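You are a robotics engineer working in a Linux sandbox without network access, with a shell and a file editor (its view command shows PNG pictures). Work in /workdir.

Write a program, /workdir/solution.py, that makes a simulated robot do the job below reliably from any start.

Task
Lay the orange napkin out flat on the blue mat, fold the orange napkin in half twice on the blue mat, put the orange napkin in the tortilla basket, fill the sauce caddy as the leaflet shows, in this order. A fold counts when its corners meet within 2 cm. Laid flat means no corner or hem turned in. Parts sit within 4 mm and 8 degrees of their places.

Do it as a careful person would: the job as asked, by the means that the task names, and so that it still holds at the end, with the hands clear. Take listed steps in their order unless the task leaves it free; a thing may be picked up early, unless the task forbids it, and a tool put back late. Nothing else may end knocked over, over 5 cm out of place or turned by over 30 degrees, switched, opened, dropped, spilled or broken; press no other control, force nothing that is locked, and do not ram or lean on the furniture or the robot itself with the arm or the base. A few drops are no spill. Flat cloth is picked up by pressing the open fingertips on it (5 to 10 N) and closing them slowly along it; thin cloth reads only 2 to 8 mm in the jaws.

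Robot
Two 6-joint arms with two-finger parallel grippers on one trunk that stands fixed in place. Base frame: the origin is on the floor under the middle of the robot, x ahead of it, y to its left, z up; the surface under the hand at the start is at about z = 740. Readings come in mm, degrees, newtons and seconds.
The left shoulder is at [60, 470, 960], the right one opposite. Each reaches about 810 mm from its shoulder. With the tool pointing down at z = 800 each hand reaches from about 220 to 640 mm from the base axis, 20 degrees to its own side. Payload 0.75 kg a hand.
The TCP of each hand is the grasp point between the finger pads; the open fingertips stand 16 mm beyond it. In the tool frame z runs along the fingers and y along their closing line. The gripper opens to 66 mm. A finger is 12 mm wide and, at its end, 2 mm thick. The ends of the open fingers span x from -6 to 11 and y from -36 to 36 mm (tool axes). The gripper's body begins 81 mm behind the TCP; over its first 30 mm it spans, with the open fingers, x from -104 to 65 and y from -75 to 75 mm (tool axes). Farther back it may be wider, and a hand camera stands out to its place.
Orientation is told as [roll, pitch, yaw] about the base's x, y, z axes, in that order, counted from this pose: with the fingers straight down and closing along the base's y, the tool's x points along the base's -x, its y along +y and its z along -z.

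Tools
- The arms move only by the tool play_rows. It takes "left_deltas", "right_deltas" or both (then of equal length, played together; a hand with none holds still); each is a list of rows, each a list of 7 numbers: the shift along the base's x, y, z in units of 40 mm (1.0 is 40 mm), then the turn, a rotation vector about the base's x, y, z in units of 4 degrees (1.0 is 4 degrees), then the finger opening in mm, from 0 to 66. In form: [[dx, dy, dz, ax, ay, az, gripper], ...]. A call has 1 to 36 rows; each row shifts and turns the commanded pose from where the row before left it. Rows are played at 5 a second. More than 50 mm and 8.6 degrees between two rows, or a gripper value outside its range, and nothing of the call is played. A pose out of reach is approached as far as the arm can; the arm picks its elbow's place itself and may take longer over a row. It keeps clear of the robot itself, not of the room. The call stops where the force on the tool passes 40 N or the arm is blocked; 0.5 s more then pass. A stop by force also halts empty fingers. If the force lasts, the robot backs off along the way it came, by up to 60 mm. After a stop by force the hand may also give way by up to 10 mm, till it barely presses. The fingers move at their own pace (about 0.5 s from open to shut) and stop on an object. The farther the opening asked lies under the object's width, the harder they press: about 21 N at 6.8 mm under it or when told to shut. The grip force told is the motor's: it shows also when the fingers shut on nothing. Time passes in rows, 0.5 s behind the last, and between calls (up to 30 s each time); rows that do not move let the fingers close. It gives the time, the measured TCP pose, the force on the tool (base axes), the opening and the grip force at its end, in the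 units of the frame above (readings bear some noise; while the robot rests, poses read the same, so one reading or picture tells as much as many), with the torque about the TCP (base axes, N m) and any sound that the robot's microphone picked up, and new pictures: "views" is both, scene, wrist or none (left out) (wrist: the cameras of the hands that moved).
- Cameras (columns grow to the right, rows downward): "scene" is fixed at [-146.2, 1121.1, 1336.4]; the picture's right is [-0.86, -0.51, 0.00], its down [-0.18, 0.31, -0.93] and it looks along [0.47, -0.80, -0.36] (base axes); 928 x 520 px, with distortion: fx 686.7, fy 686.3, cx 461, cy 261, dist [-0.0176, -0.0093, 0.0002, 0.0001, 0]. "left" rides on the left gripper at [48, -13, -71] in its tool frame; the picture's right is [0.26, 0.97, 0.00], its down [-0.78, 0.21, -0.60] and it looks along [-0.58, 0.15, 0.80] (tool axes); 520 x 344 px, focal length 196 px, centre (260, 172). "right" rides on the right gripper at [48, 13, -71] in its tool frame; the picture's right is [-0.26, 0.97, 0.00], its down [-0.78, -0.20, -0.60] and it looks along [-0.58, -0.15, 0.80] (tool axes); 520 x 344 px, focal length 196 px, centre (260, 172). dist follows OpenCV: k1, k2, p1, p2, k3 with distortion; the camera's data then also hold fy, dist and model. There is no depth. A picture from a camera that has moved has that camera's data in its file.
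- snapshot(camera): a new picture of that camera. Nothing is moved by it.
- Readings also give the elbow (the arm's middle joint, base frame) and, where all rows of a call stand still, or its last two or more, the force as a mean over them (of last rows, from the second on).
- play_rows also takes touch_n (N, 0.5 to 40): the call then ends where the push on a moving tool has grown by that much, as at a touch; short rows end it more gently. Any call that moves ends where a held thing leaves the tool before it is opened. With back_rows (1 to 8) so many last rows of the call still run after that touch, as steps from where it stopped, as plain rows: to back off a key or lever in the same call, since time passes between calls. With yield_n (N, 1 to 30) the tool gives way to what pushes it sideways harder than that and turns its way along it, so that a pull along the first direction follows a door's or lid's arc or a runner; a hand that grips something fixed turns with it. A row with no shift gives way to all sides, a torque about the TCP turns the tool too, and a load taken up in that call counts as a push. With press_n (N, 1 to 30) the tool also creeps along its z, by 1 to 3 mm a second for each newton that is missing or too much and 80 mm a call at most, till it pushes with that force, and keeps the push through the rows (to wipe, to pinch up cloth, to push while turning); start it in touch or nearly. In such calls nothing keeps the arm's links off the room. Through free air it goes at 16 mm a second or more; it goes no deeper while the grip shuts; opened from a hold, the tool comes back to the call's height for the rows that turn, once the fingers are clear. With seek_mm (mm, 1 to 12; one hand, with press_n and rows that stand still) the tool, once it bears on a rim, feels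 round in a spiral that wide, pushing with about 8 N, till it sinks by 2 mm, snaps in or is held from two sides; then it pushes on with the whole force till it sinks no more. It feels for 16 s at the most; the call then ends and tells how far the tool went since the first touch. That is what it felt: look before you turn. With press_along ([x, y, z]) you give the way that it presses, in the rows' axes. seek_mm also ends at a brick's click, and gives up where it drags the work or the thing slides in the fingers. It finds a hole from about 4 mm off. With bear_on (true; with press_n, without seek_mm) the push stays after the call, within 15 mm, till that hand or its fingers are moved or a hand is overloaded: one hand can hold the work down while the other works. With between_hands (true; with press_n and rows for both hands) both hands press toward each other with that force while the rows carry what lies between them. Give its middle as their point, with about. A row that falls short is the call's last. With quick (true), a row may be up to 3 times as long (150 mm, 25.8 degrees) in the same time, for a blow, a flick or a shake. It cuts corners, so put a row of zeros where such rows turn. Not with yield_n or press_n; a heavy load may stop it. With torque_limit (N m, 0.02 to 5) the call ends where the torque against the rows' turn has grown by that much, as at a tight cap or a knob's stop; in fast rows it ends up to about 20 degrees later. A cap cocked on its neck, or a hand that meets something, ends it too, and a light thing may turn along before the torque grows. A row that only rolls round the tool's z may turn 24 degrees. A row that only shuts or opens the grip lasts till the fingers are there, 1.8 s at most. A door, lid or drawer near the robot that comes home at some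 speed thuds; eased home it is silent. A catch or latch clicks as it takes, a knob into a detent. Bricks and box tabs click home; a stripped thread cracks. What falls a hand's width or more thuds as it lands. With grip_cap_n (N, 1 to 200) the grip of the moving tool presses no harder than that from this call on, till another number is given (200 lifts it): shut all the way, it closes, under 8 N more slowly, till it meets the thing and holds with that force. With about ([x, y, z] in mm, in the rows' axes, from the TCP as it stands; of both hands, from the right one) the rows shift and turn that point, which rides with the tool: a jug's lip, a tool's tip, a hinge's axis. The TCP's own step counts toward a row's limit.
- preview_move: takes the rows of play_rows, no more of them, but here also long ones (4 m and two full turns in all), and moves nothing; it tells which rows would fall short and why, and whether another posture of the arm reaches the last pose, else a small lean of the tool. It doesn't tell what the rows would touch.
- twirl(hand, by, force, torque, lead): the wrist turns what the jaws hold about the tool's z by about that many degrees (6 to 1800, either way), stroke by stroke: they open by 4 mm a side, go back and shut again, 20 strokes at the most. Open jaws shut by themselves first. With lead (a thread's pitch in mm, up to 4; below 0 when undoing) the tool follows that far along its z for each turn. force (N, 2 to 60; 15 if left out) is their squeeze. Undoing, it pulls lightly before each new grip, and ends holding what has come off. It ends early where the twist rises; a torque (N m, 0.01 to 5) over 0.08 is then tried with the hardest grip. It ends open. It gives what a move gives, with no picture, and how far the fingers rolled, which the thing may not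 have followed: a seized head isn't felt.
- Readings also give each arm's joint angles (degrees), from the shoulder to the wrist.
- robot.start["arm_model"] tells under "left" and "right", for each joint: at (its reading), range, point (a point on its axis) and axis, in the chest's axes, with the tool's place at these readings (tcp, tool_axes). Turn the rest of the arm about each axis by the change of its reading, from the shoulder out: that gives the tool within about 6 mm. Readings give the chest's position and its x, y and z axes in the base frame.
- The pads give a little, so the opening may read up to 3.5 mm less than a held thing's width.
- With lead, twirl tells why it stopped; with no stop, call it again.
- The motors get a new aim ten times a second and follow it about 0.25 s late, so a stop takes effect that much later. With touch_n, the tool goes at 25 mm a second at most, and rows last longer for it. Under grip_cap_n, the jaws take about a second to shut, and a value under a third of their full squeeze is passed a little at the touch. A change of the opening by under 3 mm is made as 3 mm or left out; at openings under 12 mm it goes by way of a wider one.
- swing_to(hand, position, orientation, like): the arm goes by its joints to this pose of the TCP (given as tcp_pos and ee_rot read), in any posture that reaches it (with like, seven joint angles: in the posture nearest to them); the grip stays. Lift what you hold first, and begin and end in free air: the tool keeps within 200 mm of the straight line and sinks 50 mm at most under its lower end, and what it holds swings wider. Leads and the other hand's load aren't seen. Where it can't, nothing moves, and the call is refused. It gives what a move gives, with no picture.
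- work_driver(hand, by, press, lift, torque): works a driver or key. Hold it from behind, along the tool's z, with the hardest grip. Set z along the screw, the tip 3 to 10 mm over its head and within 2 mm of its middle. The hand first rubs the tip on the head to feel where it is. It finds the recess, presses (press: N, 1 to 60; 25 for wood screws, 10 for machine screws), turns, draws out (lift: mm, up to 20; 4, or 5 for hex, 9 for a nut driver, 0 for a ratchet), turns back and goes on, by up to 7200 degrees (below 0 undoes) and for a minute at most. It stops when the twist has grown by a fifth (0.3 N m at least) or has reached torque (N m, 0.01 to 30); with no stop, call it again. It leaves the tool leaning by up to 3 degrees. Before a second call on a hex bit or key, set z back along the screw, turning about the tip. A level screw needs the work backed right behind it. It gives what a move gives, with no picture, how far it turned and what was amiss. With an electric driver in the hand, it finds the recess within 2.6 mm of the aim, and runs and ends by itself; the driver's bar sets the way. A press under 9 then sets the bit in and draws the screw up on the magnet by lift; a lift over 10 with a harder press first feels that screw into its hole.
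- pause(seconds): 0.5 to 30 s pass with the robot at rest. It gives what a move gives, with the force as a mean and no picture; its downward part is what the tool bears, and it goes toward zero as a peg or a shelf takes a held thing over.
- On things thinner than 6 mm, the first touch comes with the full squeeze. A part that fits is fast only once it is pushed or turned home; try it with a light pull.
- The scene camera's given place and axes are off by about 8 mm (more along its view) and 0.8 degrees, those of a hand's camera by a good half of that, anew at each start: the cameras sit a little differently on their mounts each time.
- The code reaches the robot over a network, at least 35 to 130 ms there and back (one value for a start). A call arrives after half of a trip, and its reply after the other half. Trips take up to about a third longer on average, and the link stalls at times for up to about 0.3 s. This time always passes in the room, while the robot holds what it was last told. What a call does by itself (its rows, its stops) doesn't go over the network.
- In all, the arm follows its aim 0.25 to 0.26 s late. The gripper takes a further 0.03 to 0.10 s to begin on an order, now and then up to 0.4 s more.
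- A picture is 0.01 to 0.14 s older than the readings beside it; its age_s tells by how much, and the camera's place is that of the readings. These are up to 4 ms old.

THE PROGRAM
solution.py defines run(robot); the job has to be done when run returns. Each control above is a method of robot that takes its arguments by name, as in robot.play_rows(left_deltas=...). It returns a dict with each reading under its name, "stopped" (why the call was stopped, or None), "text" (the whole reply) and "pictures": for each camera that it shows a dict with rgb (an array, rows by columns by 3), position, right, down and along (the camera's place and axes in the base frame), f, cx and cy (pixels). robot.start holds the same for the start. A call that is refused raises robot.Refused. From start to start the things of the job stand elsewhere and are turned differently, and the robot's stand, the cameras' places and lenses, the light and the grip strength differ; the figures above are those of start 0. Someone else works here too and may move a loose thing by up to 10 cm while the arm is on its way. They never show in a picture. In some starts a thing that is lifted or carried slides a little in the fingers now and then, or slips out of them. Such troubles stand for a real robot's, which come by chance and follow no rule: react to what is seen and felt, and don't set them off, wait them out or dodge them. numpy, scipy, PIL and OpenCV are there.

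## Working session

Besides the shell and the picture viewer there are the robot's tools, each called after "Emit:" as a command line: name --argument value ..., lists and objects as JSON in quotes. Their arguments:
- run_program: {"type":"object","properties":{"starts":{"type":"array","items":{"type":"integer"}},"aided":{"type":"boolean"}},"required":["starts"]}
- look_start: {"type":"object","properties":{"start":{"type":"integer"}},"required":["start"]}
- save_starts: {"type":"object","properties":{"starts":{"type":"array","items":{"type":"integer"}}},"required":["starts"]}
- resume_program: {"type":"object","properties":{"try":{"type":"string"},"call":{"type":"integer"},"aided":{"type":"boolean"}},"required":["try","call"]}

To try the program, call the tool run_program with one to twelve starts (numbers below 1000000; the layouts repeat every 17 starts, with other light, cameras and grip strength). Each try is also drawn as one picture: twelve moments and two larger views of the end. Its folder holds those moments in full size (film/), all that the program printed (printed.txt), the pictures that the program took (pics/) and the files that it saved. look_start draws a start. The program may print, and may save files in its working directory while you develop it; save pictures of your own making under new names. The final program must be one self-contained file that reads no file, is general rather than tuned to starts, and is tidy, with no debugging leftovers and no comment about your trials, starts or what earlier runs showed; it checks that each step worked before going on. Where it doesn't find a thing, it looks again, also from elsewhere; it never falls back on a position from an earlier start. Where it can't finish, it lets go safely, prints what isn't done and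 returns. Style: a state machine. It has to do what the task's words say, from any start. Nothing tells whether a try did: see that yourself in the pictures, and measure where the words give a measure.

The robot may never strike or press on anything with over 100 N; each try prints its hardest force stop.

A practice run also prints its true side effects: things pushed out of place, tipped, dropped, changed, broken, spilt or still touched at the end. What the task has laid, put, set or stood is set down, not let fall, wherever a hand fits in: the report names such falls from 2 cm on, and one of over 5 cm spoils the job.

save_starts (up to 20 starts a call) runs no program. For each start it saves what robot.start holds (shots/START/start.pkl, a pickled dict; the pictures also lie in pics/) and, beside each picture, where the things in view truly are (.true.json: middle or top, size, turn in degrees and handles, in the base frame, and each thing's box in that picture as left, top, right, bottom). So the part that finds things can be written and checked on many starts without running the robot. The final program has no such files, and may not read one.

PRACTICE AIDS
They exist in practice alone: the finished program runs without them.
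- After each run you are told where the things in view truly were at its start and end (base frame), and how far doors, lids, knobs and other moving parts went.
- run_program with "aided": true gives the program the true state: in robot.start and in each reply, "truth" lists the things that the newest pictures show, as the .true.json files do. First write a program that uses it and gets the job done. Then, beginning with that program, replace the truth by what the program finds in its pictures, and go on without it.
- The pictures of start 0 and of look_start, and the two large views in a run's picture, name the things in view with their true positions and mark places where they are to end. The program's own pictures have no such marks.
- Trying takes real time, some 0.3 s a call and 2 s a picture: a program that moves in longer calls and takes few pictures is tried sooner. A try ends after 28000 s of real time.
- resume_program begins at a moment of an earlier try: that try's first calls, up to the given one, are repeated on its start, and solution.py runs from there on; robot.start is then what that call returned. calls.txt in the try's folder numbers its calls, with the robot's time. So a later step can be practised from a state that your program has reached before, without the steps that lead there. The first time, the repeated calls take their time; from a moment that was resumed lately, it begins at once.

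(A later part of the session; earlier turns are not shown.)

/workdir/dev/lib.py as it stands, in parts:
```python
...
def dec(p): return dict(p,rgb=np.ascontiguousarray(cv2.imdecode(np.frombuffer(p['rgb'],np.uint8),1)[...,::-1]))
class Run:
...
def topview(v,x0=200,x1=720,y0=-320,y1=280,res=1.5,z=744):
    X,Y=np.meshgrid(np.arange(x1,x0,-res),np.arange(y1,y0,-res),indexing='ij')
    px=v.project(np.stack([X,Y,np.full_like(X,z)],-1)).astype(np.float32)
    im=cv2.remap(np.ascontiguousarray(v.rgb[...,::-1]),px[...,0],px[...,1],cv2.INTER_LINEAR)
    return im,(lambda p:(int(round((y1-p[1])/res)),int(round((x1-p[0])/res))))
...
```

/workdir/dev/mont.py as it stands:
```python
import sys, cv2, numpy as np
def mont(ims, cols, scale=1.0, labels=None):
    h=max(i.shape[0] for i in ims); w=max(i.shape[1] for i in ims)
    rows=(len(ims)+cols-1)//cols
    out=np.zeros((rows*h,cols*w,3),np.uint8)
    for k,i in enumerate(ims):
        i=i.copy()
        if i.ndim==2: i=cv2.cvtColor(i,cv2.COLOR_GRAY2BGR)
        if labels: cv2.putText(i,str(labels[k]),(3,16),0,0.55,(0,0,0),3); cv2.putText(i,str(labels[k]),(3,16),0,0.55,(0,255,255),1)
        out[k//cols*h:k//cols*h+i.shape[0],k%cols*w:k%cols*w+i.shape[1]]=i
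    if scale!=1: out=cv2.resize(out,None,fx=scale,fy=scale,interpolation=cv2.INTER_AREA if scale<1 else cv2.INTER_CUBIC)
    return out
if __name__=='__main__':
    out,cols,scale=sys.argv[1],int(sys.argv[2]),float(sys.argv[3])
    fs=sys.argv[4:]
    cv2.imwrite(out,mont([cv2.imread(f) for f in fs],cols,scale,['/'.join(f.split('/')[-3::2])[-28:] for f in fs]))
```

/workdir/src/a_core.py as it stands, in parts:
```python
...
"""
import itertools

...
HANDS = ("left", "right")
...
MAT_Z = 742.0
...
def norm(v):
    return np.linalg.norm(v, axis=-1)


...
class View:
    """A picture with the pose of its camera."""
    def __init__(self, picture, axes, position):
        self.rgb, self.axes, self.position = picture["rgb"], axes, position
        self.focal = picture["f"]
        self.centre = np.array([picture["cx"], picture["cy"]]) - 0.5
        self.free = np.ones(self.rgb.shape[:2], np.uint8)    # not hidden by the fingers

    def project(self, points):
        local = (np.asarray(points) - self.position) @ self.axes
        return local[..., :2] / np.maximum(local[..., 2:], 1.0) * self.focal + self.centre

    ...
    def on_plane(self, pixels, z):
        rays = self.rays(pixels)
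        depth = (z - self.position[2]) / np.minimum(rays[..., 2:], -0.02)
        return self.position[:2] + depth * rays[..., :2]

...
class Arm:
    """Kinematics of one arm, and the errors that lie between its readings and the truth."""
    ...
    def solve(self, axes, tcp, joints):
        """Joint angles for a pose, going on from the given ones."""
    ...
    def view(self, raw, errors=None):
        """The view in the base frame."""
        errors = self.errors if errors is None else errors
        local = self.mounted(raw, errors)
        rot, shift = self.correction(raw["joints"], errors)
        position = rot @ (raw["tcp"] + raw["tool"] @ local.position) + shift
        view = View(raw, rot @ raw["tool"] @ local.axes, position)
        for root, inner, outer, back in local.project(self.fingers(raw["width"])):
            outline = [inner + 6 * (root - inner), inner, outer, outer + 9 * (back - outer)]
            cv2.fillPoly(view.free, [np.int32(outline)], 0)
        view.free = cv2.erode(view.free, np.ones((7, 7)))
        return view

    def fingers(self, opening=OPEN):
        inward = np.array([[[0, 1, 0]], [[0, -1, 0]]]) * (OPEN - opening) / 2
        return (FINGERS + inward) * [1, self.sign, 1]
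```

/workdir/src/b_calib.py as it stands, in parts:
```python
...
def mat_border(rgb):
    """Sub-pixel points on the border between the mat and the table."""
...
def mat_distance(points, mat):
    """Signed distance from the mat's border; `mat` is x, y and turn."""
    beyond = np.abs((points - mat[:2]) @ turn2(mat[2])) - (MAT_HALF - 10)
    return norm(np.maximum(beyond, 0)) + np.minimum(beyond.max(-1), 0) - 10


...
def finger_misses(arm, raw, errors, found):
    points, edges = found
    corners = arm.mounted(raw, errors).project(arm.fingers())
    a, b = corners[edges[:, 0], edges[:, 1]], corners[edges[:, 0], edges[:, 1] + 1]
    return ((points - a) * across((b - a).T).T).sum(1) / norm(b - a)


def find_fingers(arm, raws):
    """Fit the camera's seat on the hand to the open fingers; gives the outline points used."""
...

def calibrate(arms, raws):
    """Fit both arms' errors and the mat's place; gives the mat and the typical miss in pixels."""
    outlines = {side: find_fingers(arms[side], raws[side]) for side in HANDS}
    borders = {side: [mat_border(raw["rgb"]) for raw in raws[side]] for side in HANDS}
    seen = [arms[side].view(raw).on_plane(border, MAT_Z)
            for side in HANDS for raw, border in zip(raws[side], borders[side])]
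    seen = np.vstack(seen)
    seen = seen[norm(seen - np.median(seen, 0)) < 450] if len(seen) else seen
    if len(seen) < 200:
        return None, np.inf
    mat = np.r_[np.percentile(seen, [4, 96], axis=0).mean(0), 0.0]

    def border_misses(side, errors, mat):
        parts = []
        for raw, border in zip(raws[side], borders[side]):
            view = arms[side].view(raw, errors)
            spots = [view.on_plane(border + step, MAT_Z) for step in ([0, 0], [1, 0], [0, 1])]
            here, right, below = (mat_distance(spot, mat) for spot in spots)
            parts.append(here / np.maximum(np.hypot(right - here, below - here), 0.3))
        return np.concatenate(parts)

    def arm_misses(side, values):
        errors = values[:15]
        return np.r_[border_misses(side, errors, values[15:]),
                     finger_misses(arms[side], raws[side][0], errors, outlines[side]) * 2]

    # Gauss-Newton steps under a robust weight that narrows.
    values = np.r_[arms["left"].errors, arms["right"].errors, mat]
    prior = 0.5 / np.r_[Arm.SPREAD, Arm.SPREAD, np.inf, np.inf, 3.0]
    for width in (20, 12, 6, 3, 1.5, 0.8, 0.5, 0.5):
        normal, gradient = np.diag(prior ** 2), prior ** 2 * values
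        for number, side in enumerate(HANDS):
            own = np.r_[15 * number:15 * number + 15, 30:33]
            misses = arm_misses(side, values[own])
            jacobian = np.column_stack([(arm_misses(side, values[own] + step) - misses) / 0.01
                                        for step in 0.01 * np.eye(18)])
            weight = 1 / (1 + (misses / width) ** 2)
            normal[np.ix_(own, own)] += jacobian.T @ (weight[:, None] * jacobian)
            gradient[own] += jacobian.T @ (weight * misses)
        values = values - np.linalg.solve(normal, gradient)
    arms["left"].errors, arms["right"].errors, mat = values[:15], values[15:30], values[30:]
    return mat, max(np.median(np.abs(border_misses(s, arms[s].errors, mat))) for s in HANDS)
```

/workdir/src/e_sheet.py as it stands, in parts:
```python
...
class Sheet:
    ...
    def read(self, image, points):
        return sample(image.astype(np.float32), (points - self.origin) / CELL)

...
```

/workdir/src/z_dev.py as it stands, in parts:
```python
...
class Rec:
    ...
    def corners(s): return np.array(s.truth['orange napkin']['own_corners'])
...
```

View /workdir/tmp/b.png

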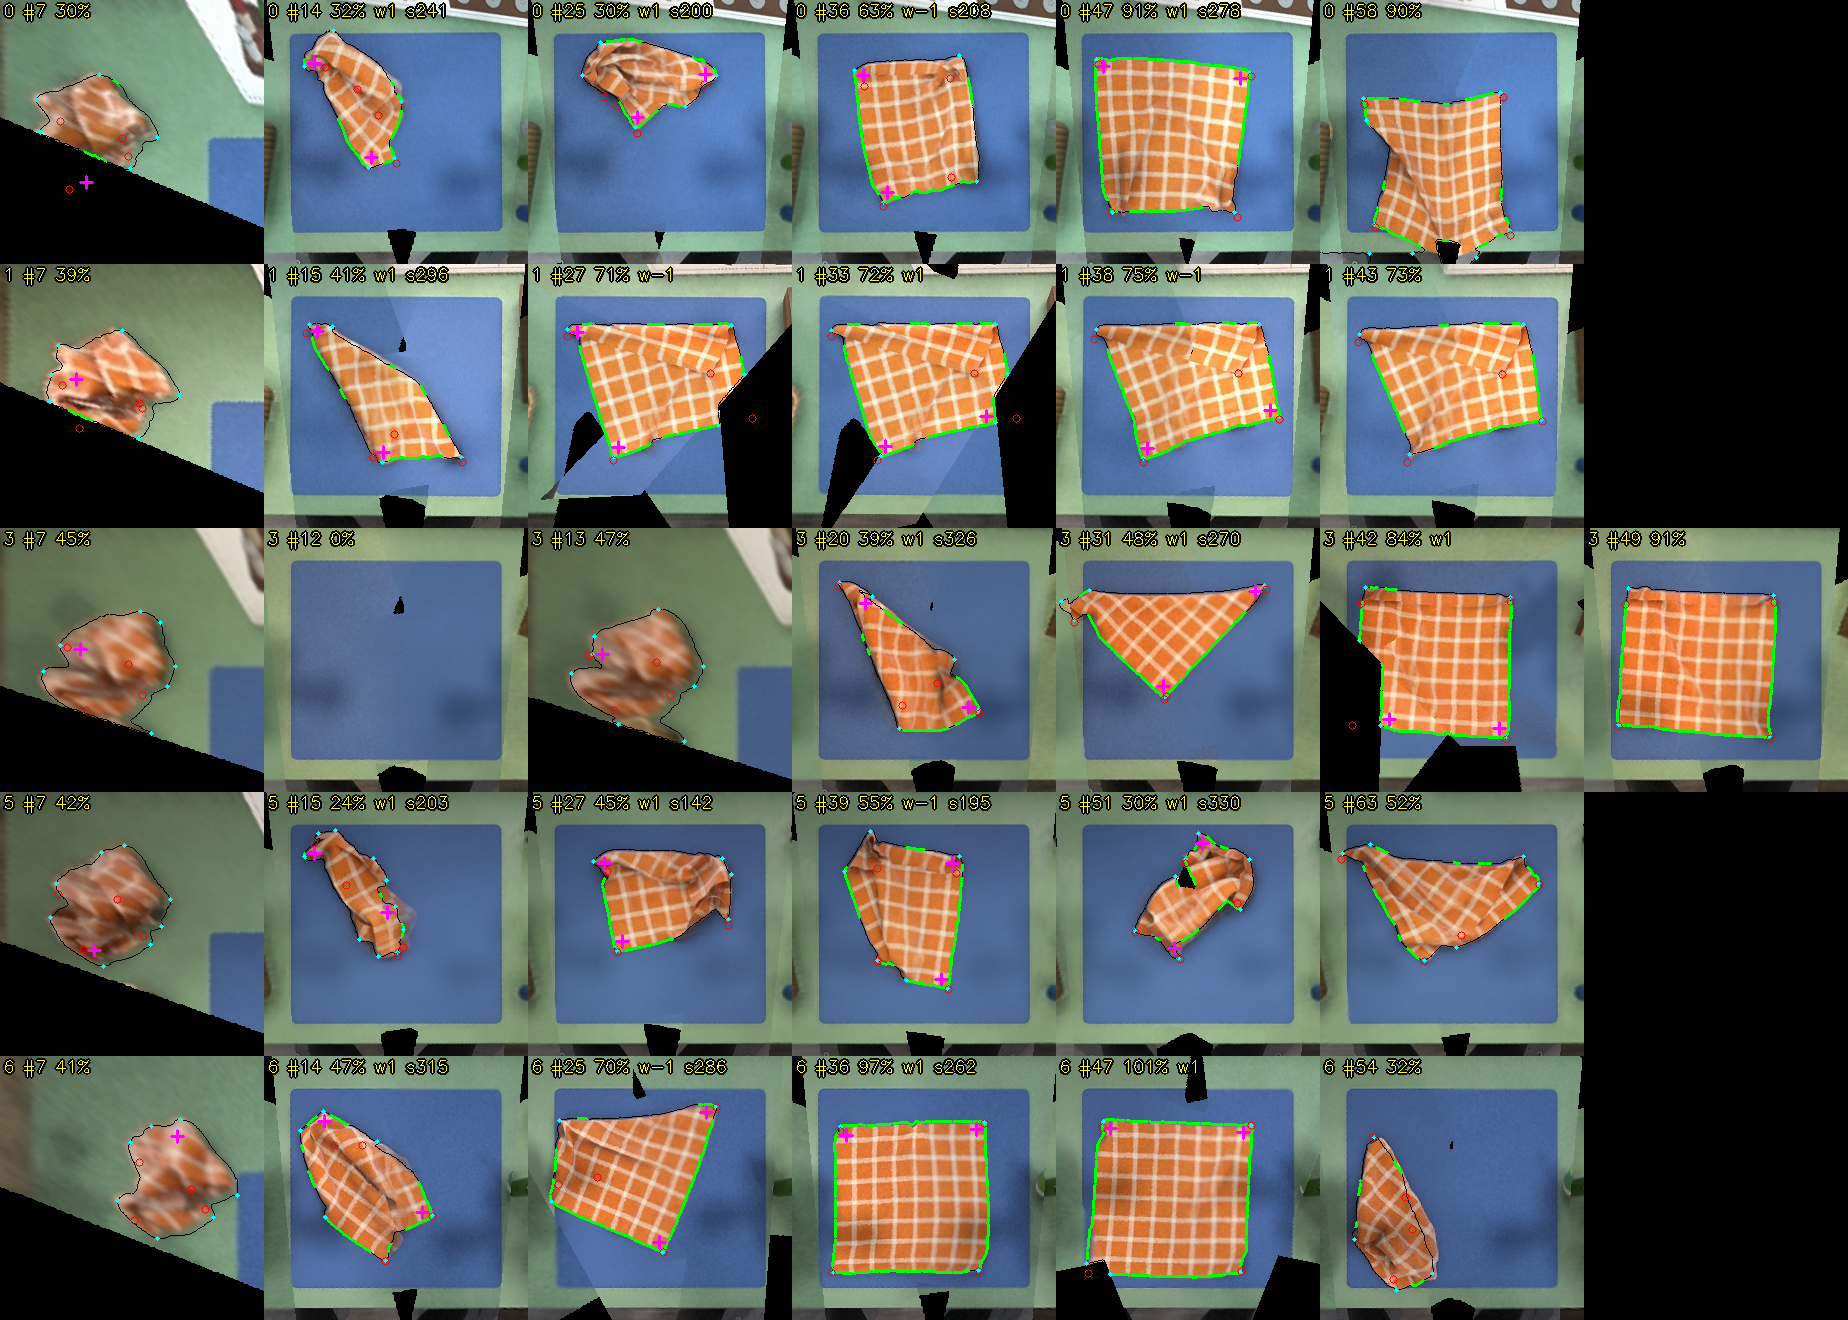

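View /workdir/tmp/a.png

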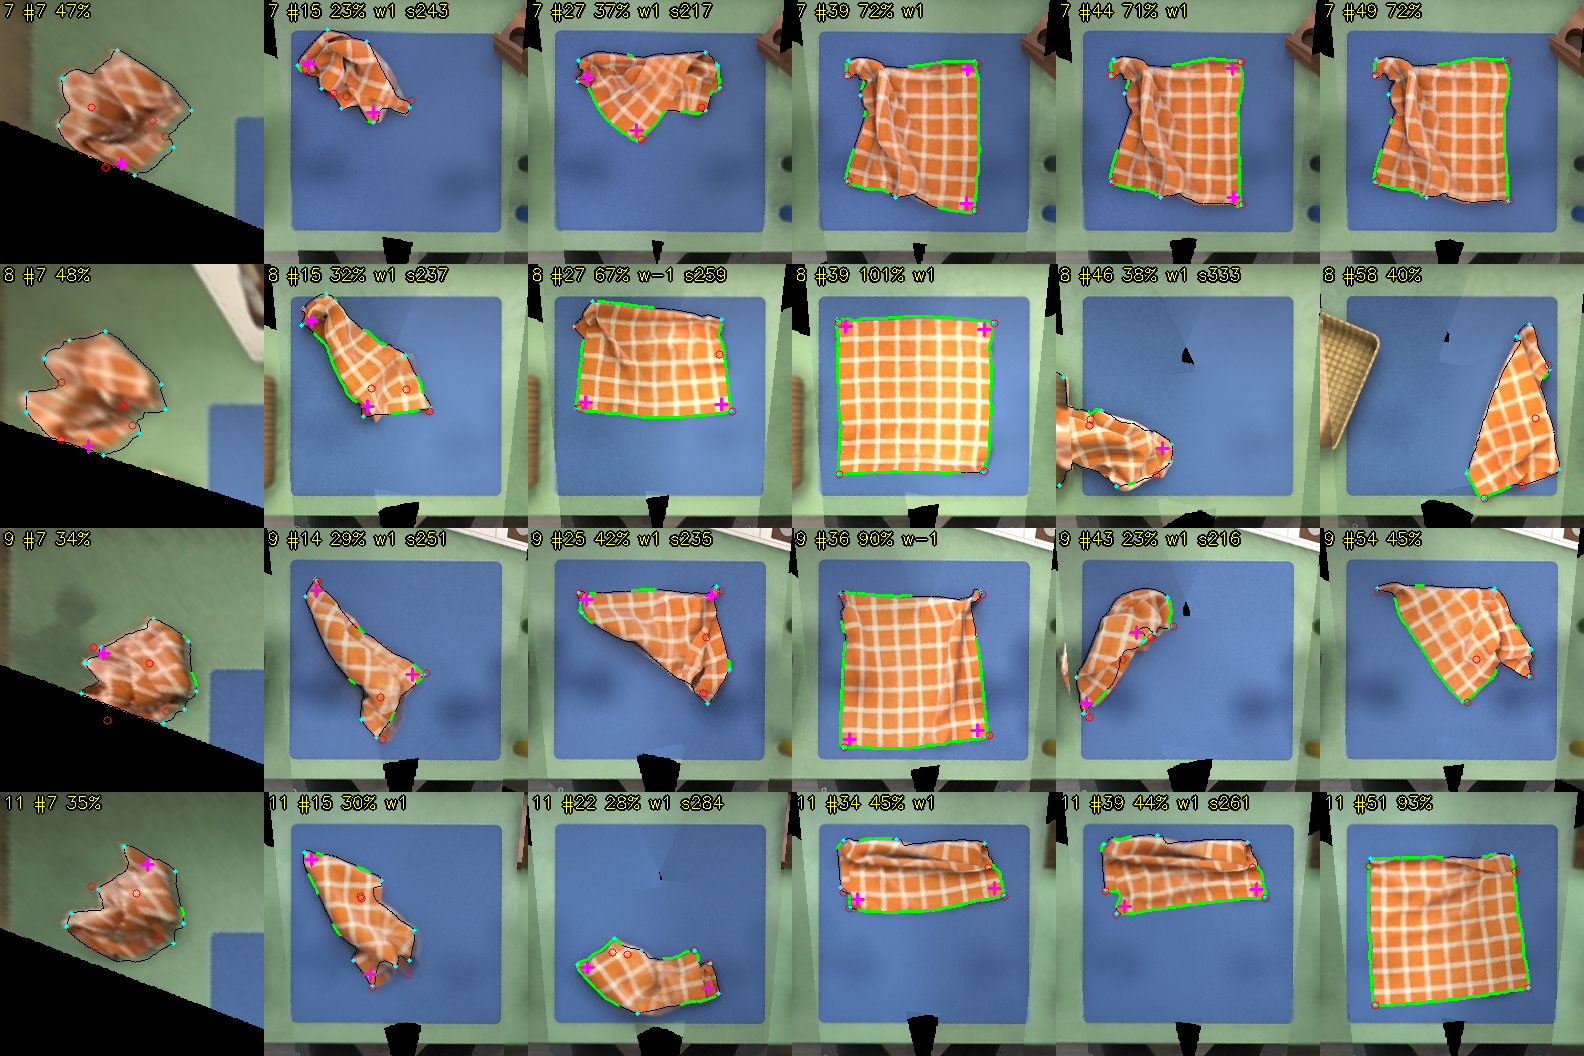

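```bash
cd /workdir; cat > dev/brief.py <<'E'
import sys,re
for s in sys.argv[2:]:
    print('--',s)
    for l in open(f'/workdir/runs/{sys.argv[1]}_start{s}/dev.txt'):
        m=re.match(r'(\d+) play_ w\d+ t ([\d.]+) (\{.*?\})? ?(.*?) ?([lr] \[.*?)( C (\S+) (\S+))? *([a-zA-Z].*)?$',l.rstrip())
        if m and (m[4].strip() or 'press' in (m[3] or '')): print(m[1],'P' if 'press' in (m[3] or '') else '',m[4][:60],re.sub(r' +',' ',m[5]).replace('[ ','['))
        elif '!!' in l: print(l.strip())
E
python3 dev/brief.py 005 1 6 7 8 9 11; grep -h -B1 "== look" runs/005_start6/dev.txt runs/005_start8/dev.txt | grep -o "C .*"; sed -n 33,40p runs/005_start1/dev.txt | cut -c1-150
```

```text
-- 1
10 P  l [671 429 760] [-2 -14 -62]
18 P stopped in row 6 (left hand): the held thing left the tool;  l [559 131 758] [2 -16 34]
22  stopped in row 10 (left hand): the force on the tool changed l [320 155 1152] [-10 5 58]
!! gap arms 1 room 37
!! gap arms -6 room 33
31 P  l [504 149 942] [-4 4 137]
36 P  l [346 59 759] [1 -16 -32]
41 P  l [338 56 759] [-1 -3 -38]
-- 6
10 P  l [730 234 757] [3 -42 -42]
!! gap arms -13 room 44
17 P  l [603 48 765] [2 -33 -16]
28 P  l [376 -82 765] [1 -27 -10]
39 P  l [581 56 766] [0 -34 7]
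43  stopped in row 9 (right hand): the force on the tool changed l [367 74 1155] [-15 -12 7]
50 P  l [586 54 768] [-1 -46 12]
-- 7
10 P  l [591 341 759] [-4 -1 -2]
!! gap arms -9 room 41
18 P  l [624 108 769] [1 -46 -78]
!! gap arms 1 room 44
!! gap arms 11 room 337
22  stopped in row 17 (right hand): the force on the tool change l [352 71 1158] [-15 -36 -40]
30 P  l [589 72 765] [-2 -26 -57]
34  stopped in row 15 (right hand): the force on the tool change l [351 60 1150] [-29 -23 -7]
42 P  l [363 -146 771] [0 -46 -102]
47 P  l [369 -150 770] [0 -45 -95]
-- 8
10 P  l [553 401 757] [1 0 -18]
18 P  l [580 141 758] [2 -24 -82]
!! gap arms 14 room 126
22  stopped in row 11 (left hand): the force on the tool changed l [310 114 1147] [-11 -21 -24]
30 P  l [423 114 758] [1 -6 -56]
34  stopped in row 10 (left hand): the force on the tool changed l [484 126 1133] [6 -25 -58]
42 P stopped in row 8 (right hand): the held thing left the tool; l [569 120 762] [0 -19 32]
49 P stopped in row 6 (left hand): the held thing left the tool;  l [480 244 760] [0 0 31]
-- 9
10 P  l [661 376 758] [0 -9 50]
17 P  l [569 119 761] [1 -14 3]
21  stopped in row 8 (left hand): the force on the tool changed  l [325 124 1154] [-13 -2 45]
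28 P  l [554 111 761] [0 -15 26]
32  stopped in row 6 (right hand): the force on the tool changed l [327 112 1153] [-13 -4 26]
39 P  l [284 109 757] [1 -6 -54]
40  stopped in row 3 (right hand): the held thing left the tool; l [287 108 841] [1 -11 -53]
46 P  l [351 159 760] [1 -25 -27]
50  stopped in row 12 (right hand): the force on the tool change l [312 102 1142] [15 -34 -86]
-- 11
10 P  l [752 292 758] [-4 -44 6]
18 P  l [554 137 760] [0 -18 39]
25 P  l [350 112 760] [-1 -6 -98]
29  stopped in row 11 (left hand): the force on the tool changed l [303 141 1136] [13 -21 -91]
37 P  l [482 100 760] [-1 -6 -37]
42 P  l [470 93 760] [-1 -6 -42]
46  stopped in row 7 (right hand): the force on the tool changed l [312 126 1146] [-2 -12 -50]
C [[345,-55,743],[430,-145,746],[564,-11,743],[565,41,758]] 0.44 
C [[362,-82,746],[637,-183,745],[504,44,743],[491,118,743]] 0.65 
C [[323,100,744],[326,-180,743],[607,-191,748],[591,83,762]] 0.91 
C [[322,114,744],[325,-178,745],[603,-196,746],[599,87,763]] 0.95 
C [[405,0,753],[310,35,743],[466,13,743],[580,76,751]] 0.32 
C [[595,151,743],[449,24,743],[406,-86,744],[447,-42,743]] 0.3 
C [[567,137,743],[410,131,744],[405,-161,746],[514,-135,743]] 0.61 
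C [[574,139,750],[285,137,743],[291,-138,754],[573,-157,743]] 0.95 
C [[418,245,746],[379,164,743],[284,37,750],[389,162,743]] 0.27 
C [[240,-84,757],[265,-156,747],[492,-206,744],[391,-182,744]] 0.38 
26 play_ w16 t 67.0   l [546 156 784] [-6  4 81] F[-1 -1 -2] w35.8 r [ 546 -151  788] [ -4 -10  50] F[ 0 -1 -2] w36.0 C [[482,-123,763],[396,-202,743]
27 play_ w7 t 69.8   l [503 150 959] [ -4   3 137] F[ 6 -4  1] w65.9 r [ 499 -163  970] [-4 -9 69] F[7 4 1] w66.1 C [[482,-123,763],[396,-202,743],[31
== look {'area': 70.8}
== two {'a': [560.7, 129.5], 'b': [340.8, 52.6], 'hem': 224.0, 'd': 256.8, 'psi': 70.7, 'way': -1, 'h': [-92.5, 140.8], 'cost': 1.8}
   !! gap arms 1 room 37
28 play_ w3 t 71.3   l [503 150 960] [ -4   3 137] F[ 8 -6  1] w35.8 r [ 485 -147  965] [-4 -9 74] F[7 5 2] w36.0 C [[482,-123,763],[396,-202,743],[31
   !! gap arms -6 room 33
29 play_ w3 t 72.1   l [502 150 960] [ -4   2 137] F[-1  0 -1] w35.8 r [ 483 -144  964] [-4 -9 75] F[6 3 1] w36.0 C [[482,-123,763],[396,-202,743],[31
```

```bash
cd /workdir; cat > dev/t_cal.py <<'E'
exec(open('/workdir/dev/lib.py').read())
for d in sys.argv[1:]:
    r=Run(d); raws={h:[dec(r.raws[n,h]) for n in range(1,7)] for h in HANDS}
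    for a in r.arms.values(): a.errors=np.zeros(15)
    mat,miss=calibrate(r.arms,raws); print(d,mat,round(miss,2),[len(mat_border(x['rgb'])) for h in HANDS for x in raws[h]])
    for h in HANDS: print('   ',r.arms[h].errors)
E
python3 dev/t_cal.py 005_start2 004_start2 005_start4 004_start4 005_start10
```

```text
005_start2 [434.3 -25.7  -0. ] 0.16 [156, 225, 121, 157, 199, 196, 153, 246, 118, 178, 208, 117]
    [-0.  -0.2  0.1 -0.1  0.4 -0.2  0.1 -2.2 -1.  -0.2 -0.1 -0.3 -5.5  0.3 -4. ]
    [ 0.3  0.2  0.2 -1.8  0.3 -1.4  0.2  2.7  2.1  0.7  0.  -0.5 -5.2 -1.4 -0.4]
004_start2 [434.7 -25.1   0. ] 0.2 [154, 221, 122, 159, 199, 196, 155, 255, 131, 177, 208, 117]
    [-0.1 -0.2  0.1 -0.1  0.4 -0.2  0.1 -1.7 -1.  -0.2 -0.1 -0.4 -5.4  0.2 -4. ]
    [ 0.4  0.3  0.  -1.8  0.3 -1.4  0.3  2.2  2.1  0.7 -0.1 -0.4 -5.  -1.4 -0.5]
005_start4 [437.9 -16.5   1. ] 0.12 [157, 238, 114, 148, 207, 189, 167, 197, 144, 185, 192, 109]
    [ 0.4  0.6 -0.4 -3.8  1.7 -0.2 -0.4  0.7  3.6  0.3 -0.   0.1 -3.1  0.8 -1.6]
    [ 0.3  0.1 -0.1  2.3 -2.8  3.4  0.9 -0.2  1.1 -0.   0.3 -0.  -2.8 -1.2 -5.3]
004_start4 [437.8 -16.6   1. ] 0.14 [157, 238, 114, 150, 211, 189, 167, 197, 144, 183, 194, 110]
    [ 0.4  0.6 -0.4 -3.9  1.7 -0.1 -0.4  0.9  3.   0.3 -0.   0.1 -3.1  0.8 -1.5]
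    [ 0.3  0.  -0.1  2.3 -2.9  3.4  0.9 -0.3  0.9 -0.   0.3 -0.  -2.8 -1.2 -5.3]
005_start10 [447.  -25.5   0.2] 0.89 [157, 201, 154, 174, 190, 204, 160, 188, 175, 191, 184, 98]
    [-1.  -0.5 -0.6  2.9  0.1  2.1  5.6  1.4 -4.4  0.2 -0.2  0.3 -3.1 -1.8 -2.9]
    [ -3.   -2.6   0.2   5.7  -0.3   2.2  -1.3   2.7 -17.    0.1  -0.1   0.2  -1.   -1.7  -4.2]
```

```bash
cd /workdir; ls runs/005_start2/pics | head -30; cat runs/005_start2/dev.txt | cut -c1-150;  cat runs/005_start2/printed.txt | head -20; cat > dev/t_cal.py <<'E'
exec(open('/workdir/dev/lib.py').read())
for d in sys.argv[1:]:
    r=Run(d); raws={h:[dec(r.raws[n,h]) for n in range(1,7)] for h in HANDS}
    for h in HANDS:
        for f,raw in zip(sorted(glob.glob(r.dir+f'/pics/*{h}.png'))[-6:] if 0 else sorted(glob.glob(r.dir+f'/pics/*{h}.png'))[1:7],raws[h]):
            new=cv2.imread(f)[...,::-1]; print(np.abs(new-raw['rgb'].astype(int)).mean().round(1),end=' '); raw['rgb']=np.ascontiguousarray(new)
    for a in r.arms.values(): a.errors=np.zeros(15)
    mat,miss=calibrate(r.arms,raws); print(d,mat,round(miss,2),[len(mat_border(x['rgb'])) for h in HANDS for x in raws[h]])
    for h in HANDS: print('   ',r.arms[h].errors)
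E
python3 dev/t_cal.py 005_start2 005_start4 005_start10
```

```text
000_left.json
000_left.png
000_right.json
000_right.png
000_scene.json
000_scene.png
001_left.json
001_left.png
001_right.json
001_right.png
002_left.json
002_left.png
002_right.json
002_right.png
003_left.json
003_left.png
003_right.json
003_right.png
005_left.json
005_left.png
005_right.json
005_right.png
006_left.json
006_left.png
006_right.json
006_right.png
007_left.json
007_left.png
007_right.json
007_right.png
1 play_ w5 t 2.2   l [334 144 972] [ -1  11 -45] F[ 3 -5  0] w65.9 r [ 333 -193  981] [ 1 10 45] F[-1  0  1] w65.9 C [[594,377,741],[626,243,742],[650
2 play_ w7 t 4.7   l [398 138 914] [  0  -1 -92] F[0 0 2] w65.9 r [ 400 -197  915] [ 0  0 92] F[0 0 2] w65.9 C [[594,377,741],[626,243,742],[650,278,7
3 play_ w5 t 6.9   l [400 118 885] [  0 -26 -52] F[ 4 -3 -1] w65.9 r [ 399 -178  908] [  0 -27  52] F[ 4  3 -1] w65.9 C [[594,377,741],[626,243,742],[
4 play_ w6 t 8.8   l [290 148 852] [  0 -11 -48] F[ 3 -3 -2] w65.9 r [ 298 -171  917] [ 0 -5 40] F[ 0 -1 -2] w65.9 C [[594,377,741],[626,243,742],[650
5 play_ w7 t 11.2   l [ 305  107 1046] [ 1 14 -6] F[-3  4 -3] w65.9 r [ 308 -144 1048] [-1 14  6] F[-4 -5 -2] w65.9 C [[594,377,741],[626,243,742],[65
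6 play_ w11 t 15.1   l [519 196 975] [  -3   -5 -100] F[-9  4 -3] w65.9 r [ 541 -420  995] [  3 -16 109] F[-7  0 -2] w65.9 C [[594,377,741],[626,243,7
== cal {'mat': None}
Traceback (most recent call last):
  File "solution.py", line 934, in run
    V=rig.look({'left':rig.leaning('left',[560,350,930],-10,-5,OPEN),'right':rig.leaning('right',[330,-250,1000],50,10)})
  File "solution.py", line 507, in look
    self.move(ways, rest=2, views="wrist")
    ~~~~~~~~~^^^^^^^^^^^^^^^^^^^^^^^^^^^^^
  File "solution.py", line 841, in move
    ga=min(ga,room.apart(*B)); gr=min(gr,room.gap(B[0]),room.gap(B[1]))
                                         ~~~~~~~~^^^^^^
  File "solution.py", line 556, in gap
    leaflet = np.maximum(0.93 * (self.mat[0] + MAT_HALF[0] + 5 + 0.4 * (z - TABLE_Z) - x),
                                 ~~~~~~~~^^^
TypeError: 'NoneType' object is not subscriptable
0.8 0.7 0.7 0.8 0.8 0.8 0.7 0.7 0.7 0.7 0.7 0.7 005_start2 [443.7 -26.7   0.4] 2.75 [156, 225, 121, 159, 199, 196, 153, 254, 118, 179, 208, 117]
    [ 0.5 -0.3  2.3 -0.9 -1.8  0.1 -3.5  1.5  2.6 -0.8 -1.4 -0.9 -4.5 -1.1 -2.9]
    [ 0.5  0.9  0.7 -2.  -0.9 -1.3  4.7 -0.6 10.5  0.8 -0.2 -0.4 -4.9 -1.2 -0.3]
0.9 0.9 0.9 0.9 0.9 0.9 0.9 0.9 0.8 0.9 0.9 0.9 005_start4 [503.8 -10.    6.9] 9.41 [158, 238, 114, 148, 207, 189, 167, 199, 144, 186, 192, 109]
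    [-6.   1.8 -1.2 -2.   0.4  0.3  6.2  4.2 -1.   0.7 -0.8  0.2 -2.3  1.4 -1.1]
    [ 0.9 -1.   1.1 -1.4 -2.1  1.1 -1.1 -0.5 -5.9  0.9 -3.8  1.4  0.5  1.4 -1.9]
0.7 0.7 0.7 0.7 0.7 0.7 0.7 0.7 0.7 0.7 0.7 0.7 005_start10 [452.8 -26.6  -0.2] 1.41 [158, 200, 154, 177, 190, 205, 159, 189, 176, 193, 184, 99]
    [ -1.3  -3.1   3.2   1.4  -1.6   0.9  -1.  -14.2  -8.8  -0.3  -0.4  -0.1  -3.   -2.9  -2.6]
    [ -4.2  -3.    0.4   5.6   0.1   1.3  -2.3  11.2 -19.4   0.4  -0.2   0.4  -0.9  -1.2  -3.9]
```

```bash
cd /workdir; python3 - <<'E'
s=open('src/b_calib.py').read()
i=s.index('def calibrate(')
s=s[:i]+'''def calibrate(arms, raws):
    """Fit both arms' errors and the mat's place; gives the mat and the typical miss in pixels."""
    outlines = {side: find_fingers(arms[side], raws[side]) for side in HANDS}
    borders = {side: [mat_border(raw["rgb"]) for raw in raws[side]] for side in HANDS}

    def spots(side, errors, step=(0, 0)):
        return np.vstack([arms[side].view(raw, errors).on_plane(border + step, MAT_Z)
                          for raw, border in zip(raws[side], borders[side])])

    seen = np.vstack([spots(side, arms[side].errors) for side in HANDS])
    seen = seen[norm(seen - np.median(seen, 0)) < 450] if len(seen) else seen
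    if len(seen) < 200:
        return None, np.inf

    # Gauss-Newton steps under a robust weight that narrows.
    values = np.r_[arms["left"].errors, arms["right"].errors,
                   np.percentile(seen, [4, 96], axis=0).mean(0), 0.0]
    prior = 0.5 / np.r_[Arm.SPREAD, Arm.SPREAD, np.inf, np.inf, 1.0]
    for width in (20, 12, 8, 5, 3, 1.5, 0.8, 0.5, 0.5):
        normal, gradient, typical = np.diag(prior ** 2), prior ** 2 * values, []
        for number, side in enumerate(HANDS):
            own = np.r_[15 * number:15 * number + 15, 30:33]
            here, right, below = (mat_distance(spots(side, values[own][:15], step), values[30:])
                                  for step in ([0, 0], [1, 0], [0, 1]))
            pixel = np.maximum(np.hypot(right - here, below - here), 0.8)
            near = np.abs(here) < 20 + 3 * width

            def misses(own_values):
                errors, mat = own_values[:15], own_values[15:]
                return np.r_[(mat_distance(spots(side, errors), mat) / pixel)[near],
                             2 * finger_misses(arms[side], raws[side][0], errors, outlines[side])]

            now = misses(values[own])
            jacobian = np.column_stack([(misses(values[own] + step) - now) / 0.01
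                                        for step in 0.01 * np.eye(18)])
            weight = 1 / (1 + (now / width) ** 2)
            normal[np.ix_(own, own)] += jacobian.T @ (weight[:, None] * jacobian)
            gradient[own] += jacobian.T @ (weight * now)
            typical.append(np.median(np.abs(here / pixel)))
        values = values - np.linalg.solve(normal, gradient)
    arms["left"].errors, arms["right"].errors = values[:15], values[15:30]
    return values[30:], max(typical)
'''
open('src/b_calib.py','w').write(s)
s=open('src/a_core.py').read()
s=s.replace('''        view = View(raw, rot @ raw["tool"] @ local.axes, position)
        for root, inner, outer, back in local.project(self.fingers(raw["width"])):
            outline = [inner + 6 * (root - inner), inner, outer, outer + 9 * (back - outer)]
            cv2.fillPoly(view.free, [np.int32(outline)], 0)
        view.free = cv2.erode(view.free, np.ones((7, 7)))
        return view
''','''        view = View(raw, rot @ raw["tool"] @ local.axes, position)
        view.fingers = local.project(self.fingers(raw["width"]))
        return view
''')
s=s.replace('''        self.free = np.ones(self.rgb.shape[:2], np.uint8)    # not hidden by the fingers
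''','''        self.fingers = []

    @functools.cached_property
    def free(self):
        """The part of the picture that the fingers do not hide."""
        free = np.ones(self.rgb.shape[:2], np.uint8)
        for root, inner, outer, back in self.fingers:
            outline = [inner + 6 * (root - inner), inner, outer, outer + 9 * (back - outer)]
            cv2.fillPoly(free, [np.int32(outline)], 0)
        return cv2.erode(free, np.ones((7, 7)))
''').replace('import itertools','import functools\nimport itertools')
open('src/a_core.py','w').write(s)
s=open('dev/t_cal.py').read()
s=s.replace("print(np.abs(new-raw['rgb'].astype(int)).mean().round(1),end=' '); ","").replace(",[len(mat_border(x['rgb'])) for h in HANDS for x in raws[h]])",")").replace("    for h in HANDS: print('   ',r.arms[h].errors)\n","")
open('dev/t_cal.py','w').write(s)
E
time python3 dev/t_cal.py 005_start{0,1,2,3,4,5,6,7,8,9,10,11}; python3 - <<'E'
exec(open('/workdir/dev/lib.py').read())
r=Run('005_start1')
for n in range(18,34): print(n,r.replies[n].get('left_joint angles'),r.replies[n].get('right_joint angles'),r.replies[n].get('stopped'))
print(r.replies[27]['text'][:700])
print(r.arms['left'].limits)
E
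```

```text
005_start0 [442.8 -23.4   0.4] 0.16
005_start1 [439.3 -26.7  -0.4] 0.12
005_start2 [434.4 -25.6  -0. ] 0.17
005_start3 [438.1 -26.3  -0.1] 0.15
005_start4 [437.7 -17.8   0.8] 0.12
005_start5 [436.  -25.4   0.1] 0.12
005_start6 [483.9 -75.7   0.1] 0.16
005_start7 [479.3 -72.7  -0.2] 0.1
005_start8 [432.8 -24.6  -0. ] 0.12
005_start9 [429.9 -27.   -0.1] 0.11
005_start10 [441.6 -21.1   0.4] 0.2
005_start11 [435.  -25.8  -0.2] 0.1
18 [39.3, 68.2, 0.0, 34.4, -16.3, 75.6, 77.5] [60.7, 52.0, 0.0, 65.3, -1.2, 61.3, 72.9] stopped in row 6 (left hand): the held thing left the tool; the commanded pose is now the measured one
19 [33.6, 58.7, 0.0, 32.9, 2.0, 83.7, 67.4] [60.7, 45.5, 0.0, 57.3, -1.3, 78.0, 72.9] None
20 [52.8, 13.0, 0.0, 56.7, -0.4, 100.3, 112.5] [53.2, 12.2, 0.0, 58.3, 1.8, 98.3, 4.5] None
21 [52.6, 11.2, 0.0, 58.2, -0.4, 99.9, 112.3] [52.2, 10.4, 0.0, 59.8, 2.0, 97.9, 3.6] None
22 [49.8, 5.2, 0.0, 66.3, 1.5, 97.6, 108.4] [49.8, 4.1, 0.0, 68.0, 3.8, 95.6, 0.1] stopped in row 10 (left hand): the force on the tool changed by as much as was asked; the commanded pose now lies on the row's line, as far along as the tool got
23 None None None
24 [49.8, 4.9, 0.0, 66.9, 1.3, 97.1, 108.8] [49.8, 4.1, 0.0, 68.6, 3.7, 95.3, 0.1] None
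25 [32.8, 54.4, 0.0, 59.8, 1.6, 55.9, 112.9] [34.0, 52.4, 0.0, 63.4, -1.1, 50.9, -15.4] None
26 [32.4, 52.4, 0.0, 59.9, 1.6, 60.0, 113.1] [33.6, 50.5, 0.0, 63.1, -1.3, 55.5, -15.4] None
27 [37.3, 39.2, 0.0, 50.2, -4.0, 87.5, 174.7] [34.3, 30.7, 0.0, 63.1, 2.0, 77.1, -34.6] None
28 [37.3, 39.1, 0.0, 50.2, -4.0, 87.4, 174.8] [36.3, 30.3, 0.0, 64.9, 2.4, 75.6, -37.4] None
29 [37.3, 39.1, 0.0, 50.2, -3.8, 87.8, 174.8] [36.7, 30.3, 0.0, 65.2, 2.6, 75.1, -38.8] None
30 [37.3, 39.1, 0.0, 50.1, -3.7, 87.8, 174.8] [37.1, 30.3, 0.0, 65.3, 2.7, 75.1, -40.1] None
31 [37.1, 38.9, 0.0, 53.9, -3.4, 83.4, 174.8] [37.2, 30.3, 0.0, 69.1, 2.6, 70.6, -40.2] None
32 [37.1, 39.2, 0.0, 47.1, -3.4, 90.5, 174.8] [37.2, 30.3, 0.0, 64.4, 2.7, 77.2, -40.2] None
33 [37.1, 39.3, 0.0, 46.5, -3.2, 91.1, 174.8] [37.3, 28.8, 0.0, 65.3, 2.7, 77.3, -41.1] None
t: 69.8
left_tcp_pos: [503.3, 149.8, 959.0]
left_ee_rot: [-4.3, 2.7, 137.3]
left_force: [5.9, -3.7, 0.9]
left_ft_torque: [-0.03, -0.01, -0.06]
left_gripper_width: 65.9
left_finger_force: 0.1
left_joint angles: [37.3, 39.2, 0.0, 50.2, -4.0, 87.5, 174.7]
left_elbow: [247.0, 327.2, 1155.1]
left hand out of reach, approached as far as the arm can: row 11 (row 11: joint 6 at its end (1 is at the shoulder); short by 10.0 mm and 8.0 degrees)
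right_tcp_pos: [498.6, -162.6, 970.5]
right_ee_rot: [-3.6, -8.7, 68.8]
right_force: [6.6, 3.8, 1.1]
right_ft_torque: [-0.01, -0.08, -0.05]
right_gripper_width: 66.1
right_finger_force: 0.1
right_joint angles: [34.3, 30.7, 0.0, 63.1, 2.0, 77.1, -34.6]
right_elbo
[[-175.  175.]
 [-104.   70.]
 [   2.  178.]
 [-175.  175.]
 [-105.  126.]
 [-175.  175.]]
real	0m15.374s
user	0m15.242s
sys	0m0.265s
```

```bash
cd /workdir; cat > dev/pinches.py <<'E'
exec(open('/workdir/dev/lib.py').read())
for s in sys.argv[2:]:
    r=Run(f'{sys.argv[1]}_start{s}')
    C={n:(k,q) for n,name,k,q in r.L if name=='play_rows'}
    for n,(k,q) in C.items():
        if 'press_n' not in k: continue
        out=[]
        for h in HANDS:
            if h+'_deltas' not in k: continue
            ax,tip=r.poses[n][h]; W=[C[m][1][h+'_gripper_width'] for m in range(n,n+5) if m in C]
            c=r.corners[n-3]; d=norm(c[:,:2]-tip[:2]).min()
            out.append('%s z%.0f/%.0f tilt%.0f roll%.0f dc%.0f Fz%.0f drift%.0f w%s'%(h[0],r.poses[n-1][h][1][2],tip[2],np.degrees(np.arccos(-ax[2,2])),np.degrees(ax[2,1]),d,q[h+'_force'][2],norm((tip-r.poses[n-1][h][1])[:2]),W[:4]))
        print(s,n,'%.1fs'%(q['t']-C[n-1][1]['t']),' | '.join(out),(q['stopped'] or '')[11:35])
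E
python3 dev/pinches.py 005 0 1 3 5 6 7 8 9 11
```

```text
0 10 7.8s l z747/743 tilt0 roll-0 dc36 Fz8 drift3 w[6.1, 3.4, 3.4, 36.4] 
0 17 2.9s l z747/747 tilt13 roll0 dc23 Fz3 drift7 w[9.5, 3.1, 3.1, 3.1] | r z747/747 tilt19 roll1 dc51 Fz3 drift4 w[7.1, 1.7, 1.7, 1.7] row 8 (right hand): the 
0 28 3.7s l z748/745 tilt12 roll-0 dc27 Fz7 drift1 w[1.7, 1.7, 1.7, 1.7] | r z748/748 tilt37 roll-0 dc23 Fz8 drift7 w[2.4, 2.4, 2.0, 2.0] 
0 39 8.2s l z746/746 tilt18 roll-0 dc19 Fz8 drift2 w[8.2, 2.0, 2.0, 2.0] | r z745/744 tilt1 roll1 dc27 Fz8 drift4 w[6.8, 2.0, 2.0, 2.0] 
0 50 8.2s l z747/747 tilt18 roll-0 dc12 Fz7 drift2 w[2.0, 2.0, 2.0, 2.0] | r z745/745 tilt12 roll0 dc22 Fz7 drift3 w[7.5, 1.7, 1.7, 1.7] 
1 10 3.0s l z750/744 tilt13 roll1 dc31 Fz8 drift3 w[1.6, 1.6, 1.6, 1.6] 
1 18 2.1s l z745/745 tilt18 roll-0 dc21 Fz3 drift0 w[20.0, 2.0, 2.0, 2.0] | r z746/745 tilt1 roll1 dc18 Fz4 drift4 w[21.1, 7.7, 7.9, 7.9] row 6 (left hand): the h
1 31 3.0s l z947/929 tilt8 roll-6 dc42 Fz1 drift2 w[0.0, 36.0, 66.1, 36.0] | r z947/928 tilt10 roll-2 dc23 Fz1 drift1 w[0.0, 36.0, 66.1, 36.0] 
1 36 8.4s l z747/746 tilt19 roll-0 dc33 Fz9 drift2 w[1.8, 35.8, 65.9, 35.8] | r z744/744 tilt0 roll-0 dc57 Fz8 drift4 w[0.0, 36.0, 66.1, 36.0] 
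1 41 4.0s l z744/744 tilt6 roll-0 dc26 Fz8 drift5 w[1.8, 35.8, 65.9] | r z744/744 tilt0 roll-0 dc20 Fz7 drift4 w[0.0, 36.0, 66.1] 
3 10 3.4s l z748/744 tilt13 roll-1 dc23 Fz6 drift3 w[0.0, 36.0, 65.9, 65.9] 
3 16 3.4s l z747/743 tilt1 roll1 dc22 Fz8 drift3 w[1.8, 1.8, 1.8, 35.6] 
3 23 8.8s l z746/745 tilt13 roll0 dc62 Fz7 drift5 w[1.8, 1.8, 1.8, 1.8] | r z746/743 tilt0 roll-0 dc23 Fz8 drift1 w[1.8, 1.8, 1.8, 1.8] 
3 34 3.6s l z748/744 tilt1 roll-1 dc19 Fz7 drift2 w[1.8, 1.8, 1.8, 1.8] | r z746/744 tilt24 roll0 dc22 Fz7 drift3 w[1.4, 1.4, 1.4, 1.4] 
3 45 2.3s l z745/746 tilt18 roll-0 dc67 Fz3 drift3 w[21.6, 0.0, 0.0, 36.0] | r z747/744 tilt6 roll0 dc24 Fz1 drift1 w[22.0, 0.0, 0.0, 36.0] row 6 (right hand): the 
5 10 8.4s l z744/742 tilt0 roll0 dc23 Fz8 drift5 w[2.7, 2.7, 2.7, 2.7] 
5 18 3.2s l z745/745 tilt30 roll-0 dc22 Fz1 drift3 w[6.4, 1.8, 1.8, 1.8] | r z748/749 tilt31 roll-1 dc76 Fz3 drift5 w[7.0, 2.5, 2.4, 2.4] row 8 (right hand): the 
5 30 7.2s l z745/745 tilt19 roll-0 dc16 Fz8 drift4 w[2.4, 2.4, 2.4, 2.4] | r z747/747 tilt37 roll0 dc27 Fz9 drift10 w[1.7, 1.8, 1.7, 1.7] 
5 42 4.0s l z745/744 tilt6 roll1 dc23 Fz7 drift5 w[1.8, 1.8, 1.7, 1.7] | r z747/746 tilt19 roll1 dc23 Fz8 drift4 w[1.7, 1.5, 1.5, 1.5] 
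5 54 4.4s l z750/744 tilt18 roll-1 dc19 Fz9 drift1 w[2.0, 1.8, 2.0, 2.0] | r z746/745 tilt24 roll-0 dc46 Fz9 drift3 w[1.1, 1.1, 1.1, 1.1] 
6 10 0.9s l z747/747 tilt43 roll0 dc86 Fz2 drift3 w[40.0, 2.2, 2.2, 36.3] 
6 17 8.4s l z747/748 tilt31 roll-1 dc48 Fz8 drift5 w[7.8, 2.6, 2.6, 2.6] | r z746/746 tilt0 roll-0 dc21 Fz8 drift5 w[1.5, 1.5, 1.5, 1.5] 
6 28 4.7s l z747/746 tilt25 roll-0 dc21 Fz9 drift4 w[1.9, 1.9, 1.9, 1.9] | r z749/749 tilt31 roll0 dc27 Fz8 drift7 w[2.2, 1.9, 1.9, 1.9] 
6 39 8.3s l z747/747 tilt32 roll-1 dc19 Fz8 drift9 w[5.9, 1.9, 1.9, 1.9] | r z747/747 tilt13 roll1 dc19 Fz6 drift4 w[1.9, 1.9, 1.9, 1.9] 
6 50 1.1s l z750/748 tilt43 roll-1 dc21 Fz3 drift1 w[35.5, 1.9, 1.9, 35.5] | r z747/747 tilt12 roll0 dc24 Fz8 drift1 w[36.3, 0.0, 0.0, 35.9] 
7 10 3.2s l z746/743 tilt1 roll-0 dc34 Fz7 drift7 w[3.1, 3.1, 3.1, 3.1] 
7 18 4.0s l z748/748 tilt43 roll0 dc17 Fz10 drift5 w[2.1, 2.1, 2.1, 2.1] | r z747/746 tilt19 roll0 dc55 Fz7 drift4 w[2.1, 1.8, 1.8, 1.8] 
7 30 3.9s l z746/746 tilt24 roll-0 dc17 Fz9 drift5 w[2.3, 2.1, 2.1, 2.1] | r z748/748 tilt37 roll0 dc20 Fz8 drift4 w[1.8, 1.8, 1.8, 1.8] 
7 42 3.8s l z750/750 tilt43 roll0 dc23 Fz8 drift8 w[1.8, 35.6, 65.8, 35.6] | r z746/746 tilt19 roll0 dc26 Fz8 drift5 w[0.0, 35.9, 66.0, 35.9] 
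7 47 8.5s l z750/750 tilt43 roll0 dc21 Fz8 drift4 w[1.8, 35.6, 65.8] | r z746/746 tilt18 roll-0 dc25 Fz6 drift6 w[0.0, 35.9, 66.0] 
8 10 8.2s l z745/744 tilt1 roll0 dc52 Fz8 drift4 w[6.2, 5.8, 5.8, 5.8] 
8 18 4.6s l z747/747 tilt24 roll-0 dc19 Fz8 drift5 w[1.6, 1.6, 1.6, 1.6] | r z747/747 tilt25 roll1 dc34 Fz9 drift4 w[3.0, 2.8, 2.8, 2.8] 
8 30 4.0s l z744/745 tilt6 roll0 dc15 Fz8 drift5 w[1.6, 1.6, 1.6, 1.6] | r z744/744 tilt0 roll0 dc25 Fz8 drift5 w[1.8, 1.8, 1.8, 1.8] 
8 42 2.9s l z748/748 tilt18 roll-1 dc17 Fz2 drift5 w[7.2, 1.6, 1.6, 35.8] | r z746/746 tilt18 roll0 dc22 Fz1 drift2 w[6.5, 0.0, 0.0, 36.0] row 8 (right hand): the 
8 49 2.2s l z749/747 tilt0 roll-0 dc55 Fz3 drift1 w[20.0, 4.5, 4.5, 4.5] | r z744/744 tilt0 roll0 dc52 Fz1 drift1 w[22.0, 1.9, 1.9, 1.9] row 6 (left hand): the h
9 10 3.5s l z749/749 tilt6 roll-1 dc22 Fz6 drift3 w[2.0, 2.0, 2.0, 36.0] 
9 17 4.4s l z750/750 tilt13 roll-1 dc18 Fz8 drift6 w[1.7, 1.7, 1.7, 1.7] | r z746/745 tilt12 roll0 dc27 Fz9 drift3 w[2.0, 2.0, 2.0, 2.0] 
9 28 8.4s l z750/750 tilt12 roll-1 dc20 Fz8 drift4 w[1.7, 1.7, 1.7, 1.7] | r z746/744 tilt18 roll-0 dc21 Fz9 drift1 w[6.1, 2.0, 2.0, 2.0] 
9 39 8.0s l z745/745 tilt6 roll-0 dc13 Fz6 drift3 w[2.0, 1.7, 1.7, 35.7] | r z746/746 tilt0 roll0 dc24 Fz8 drift4 w[6.8, 0.0, 0.0, 36.0] 
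9 46 8.8s l z747/747 tilt24 roll-0 dc23 Fz9 drift2 w[2.4, 2.4, 2.4, 2.4] | r z751/749 tilt32 roll0 dc37 Fz8 drift6 w[1.7, 1.7, 1.7, 1.7] 
11 10 8.1s l z747/746 tilt44 roll-0 dc65 Fz8 drift8 w[8.1, 8.4, 8.4, 8.4] 
11 18 4.2s l z747/745 tilt18 roll0 dc116 Fz8 drift1 w[1.8, 1.8, 1.8, 35.7] | r z747/745 tilt0 roll-0 dc26 Fz7 drift3 w[0.9, 0.6, 0.3, 36.3] 
11 25 4.4s l z745/745 tilt6 roll-0 dc58 Fz5 drift4 w[2.4, 2.4, 2.4, 2.4] | r z746/746 tilt6 roll0 dc52 Fz6 drift3 w[2.1, 2.1, 2.1, 2.1] 
11 37 3.6s l z745/745 tilt6 roll-0 dc23 Fz7 drift5 w[0.0, 36.0, 66.0, 36.0] | r z745/745 tilt6 roll0 dc25 Fz10 drift4 w[1.8, 35.7, 65.7, 35.7] 
11 42 8.7s l z745/745 tilt6 roll-0 dc23 Fz8 drift6 w[1.8, 1.8, 1.5, 1.5] | r z745/745 tilt0 roll-0 dc24 Fz8 drift4 w[2.1, 2.1, 2.1, 2.1] 
```

```bash
cd /workdir; cat > dev/t4.py <<'E'
exec(open('/workdir/dev/lib.py').read())
ims=[]
for s,n in ((8,39),(6,36),(6,47),(3,49),(11,51)):
    r=Run(f'005_start{s}')
    for h in HANDS:
        im,f=topview(r.view(n,h),x0=r.mat[0]-180,x1=r.mat[0]+180,y0=r.mat[1]-170,y1=r.mat[1]+200,res=1.0)
        ims.append(im)
cv2.imwrite('tmp/a.png',mont(ims[0::2]+ims[1::2],5))
E
python3 dev/t4.py; head -45 runs/005_start8/calls.txt | tail -12 | cut -c1-150
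```

```text
34 95.3 s play_rows
35 95.4 s snapshot
36 98.8 s play_rows
37 103.2 s play_rows
38 105.2 s play_rows
39 108.3 s play_rows
40 113.8 s play_rows
41 115.0 s play_rows
42 117.9 s play_rows
43 119.4 s play_rows
44 122.1 s play_rows
45 124.1 s play_rows
```

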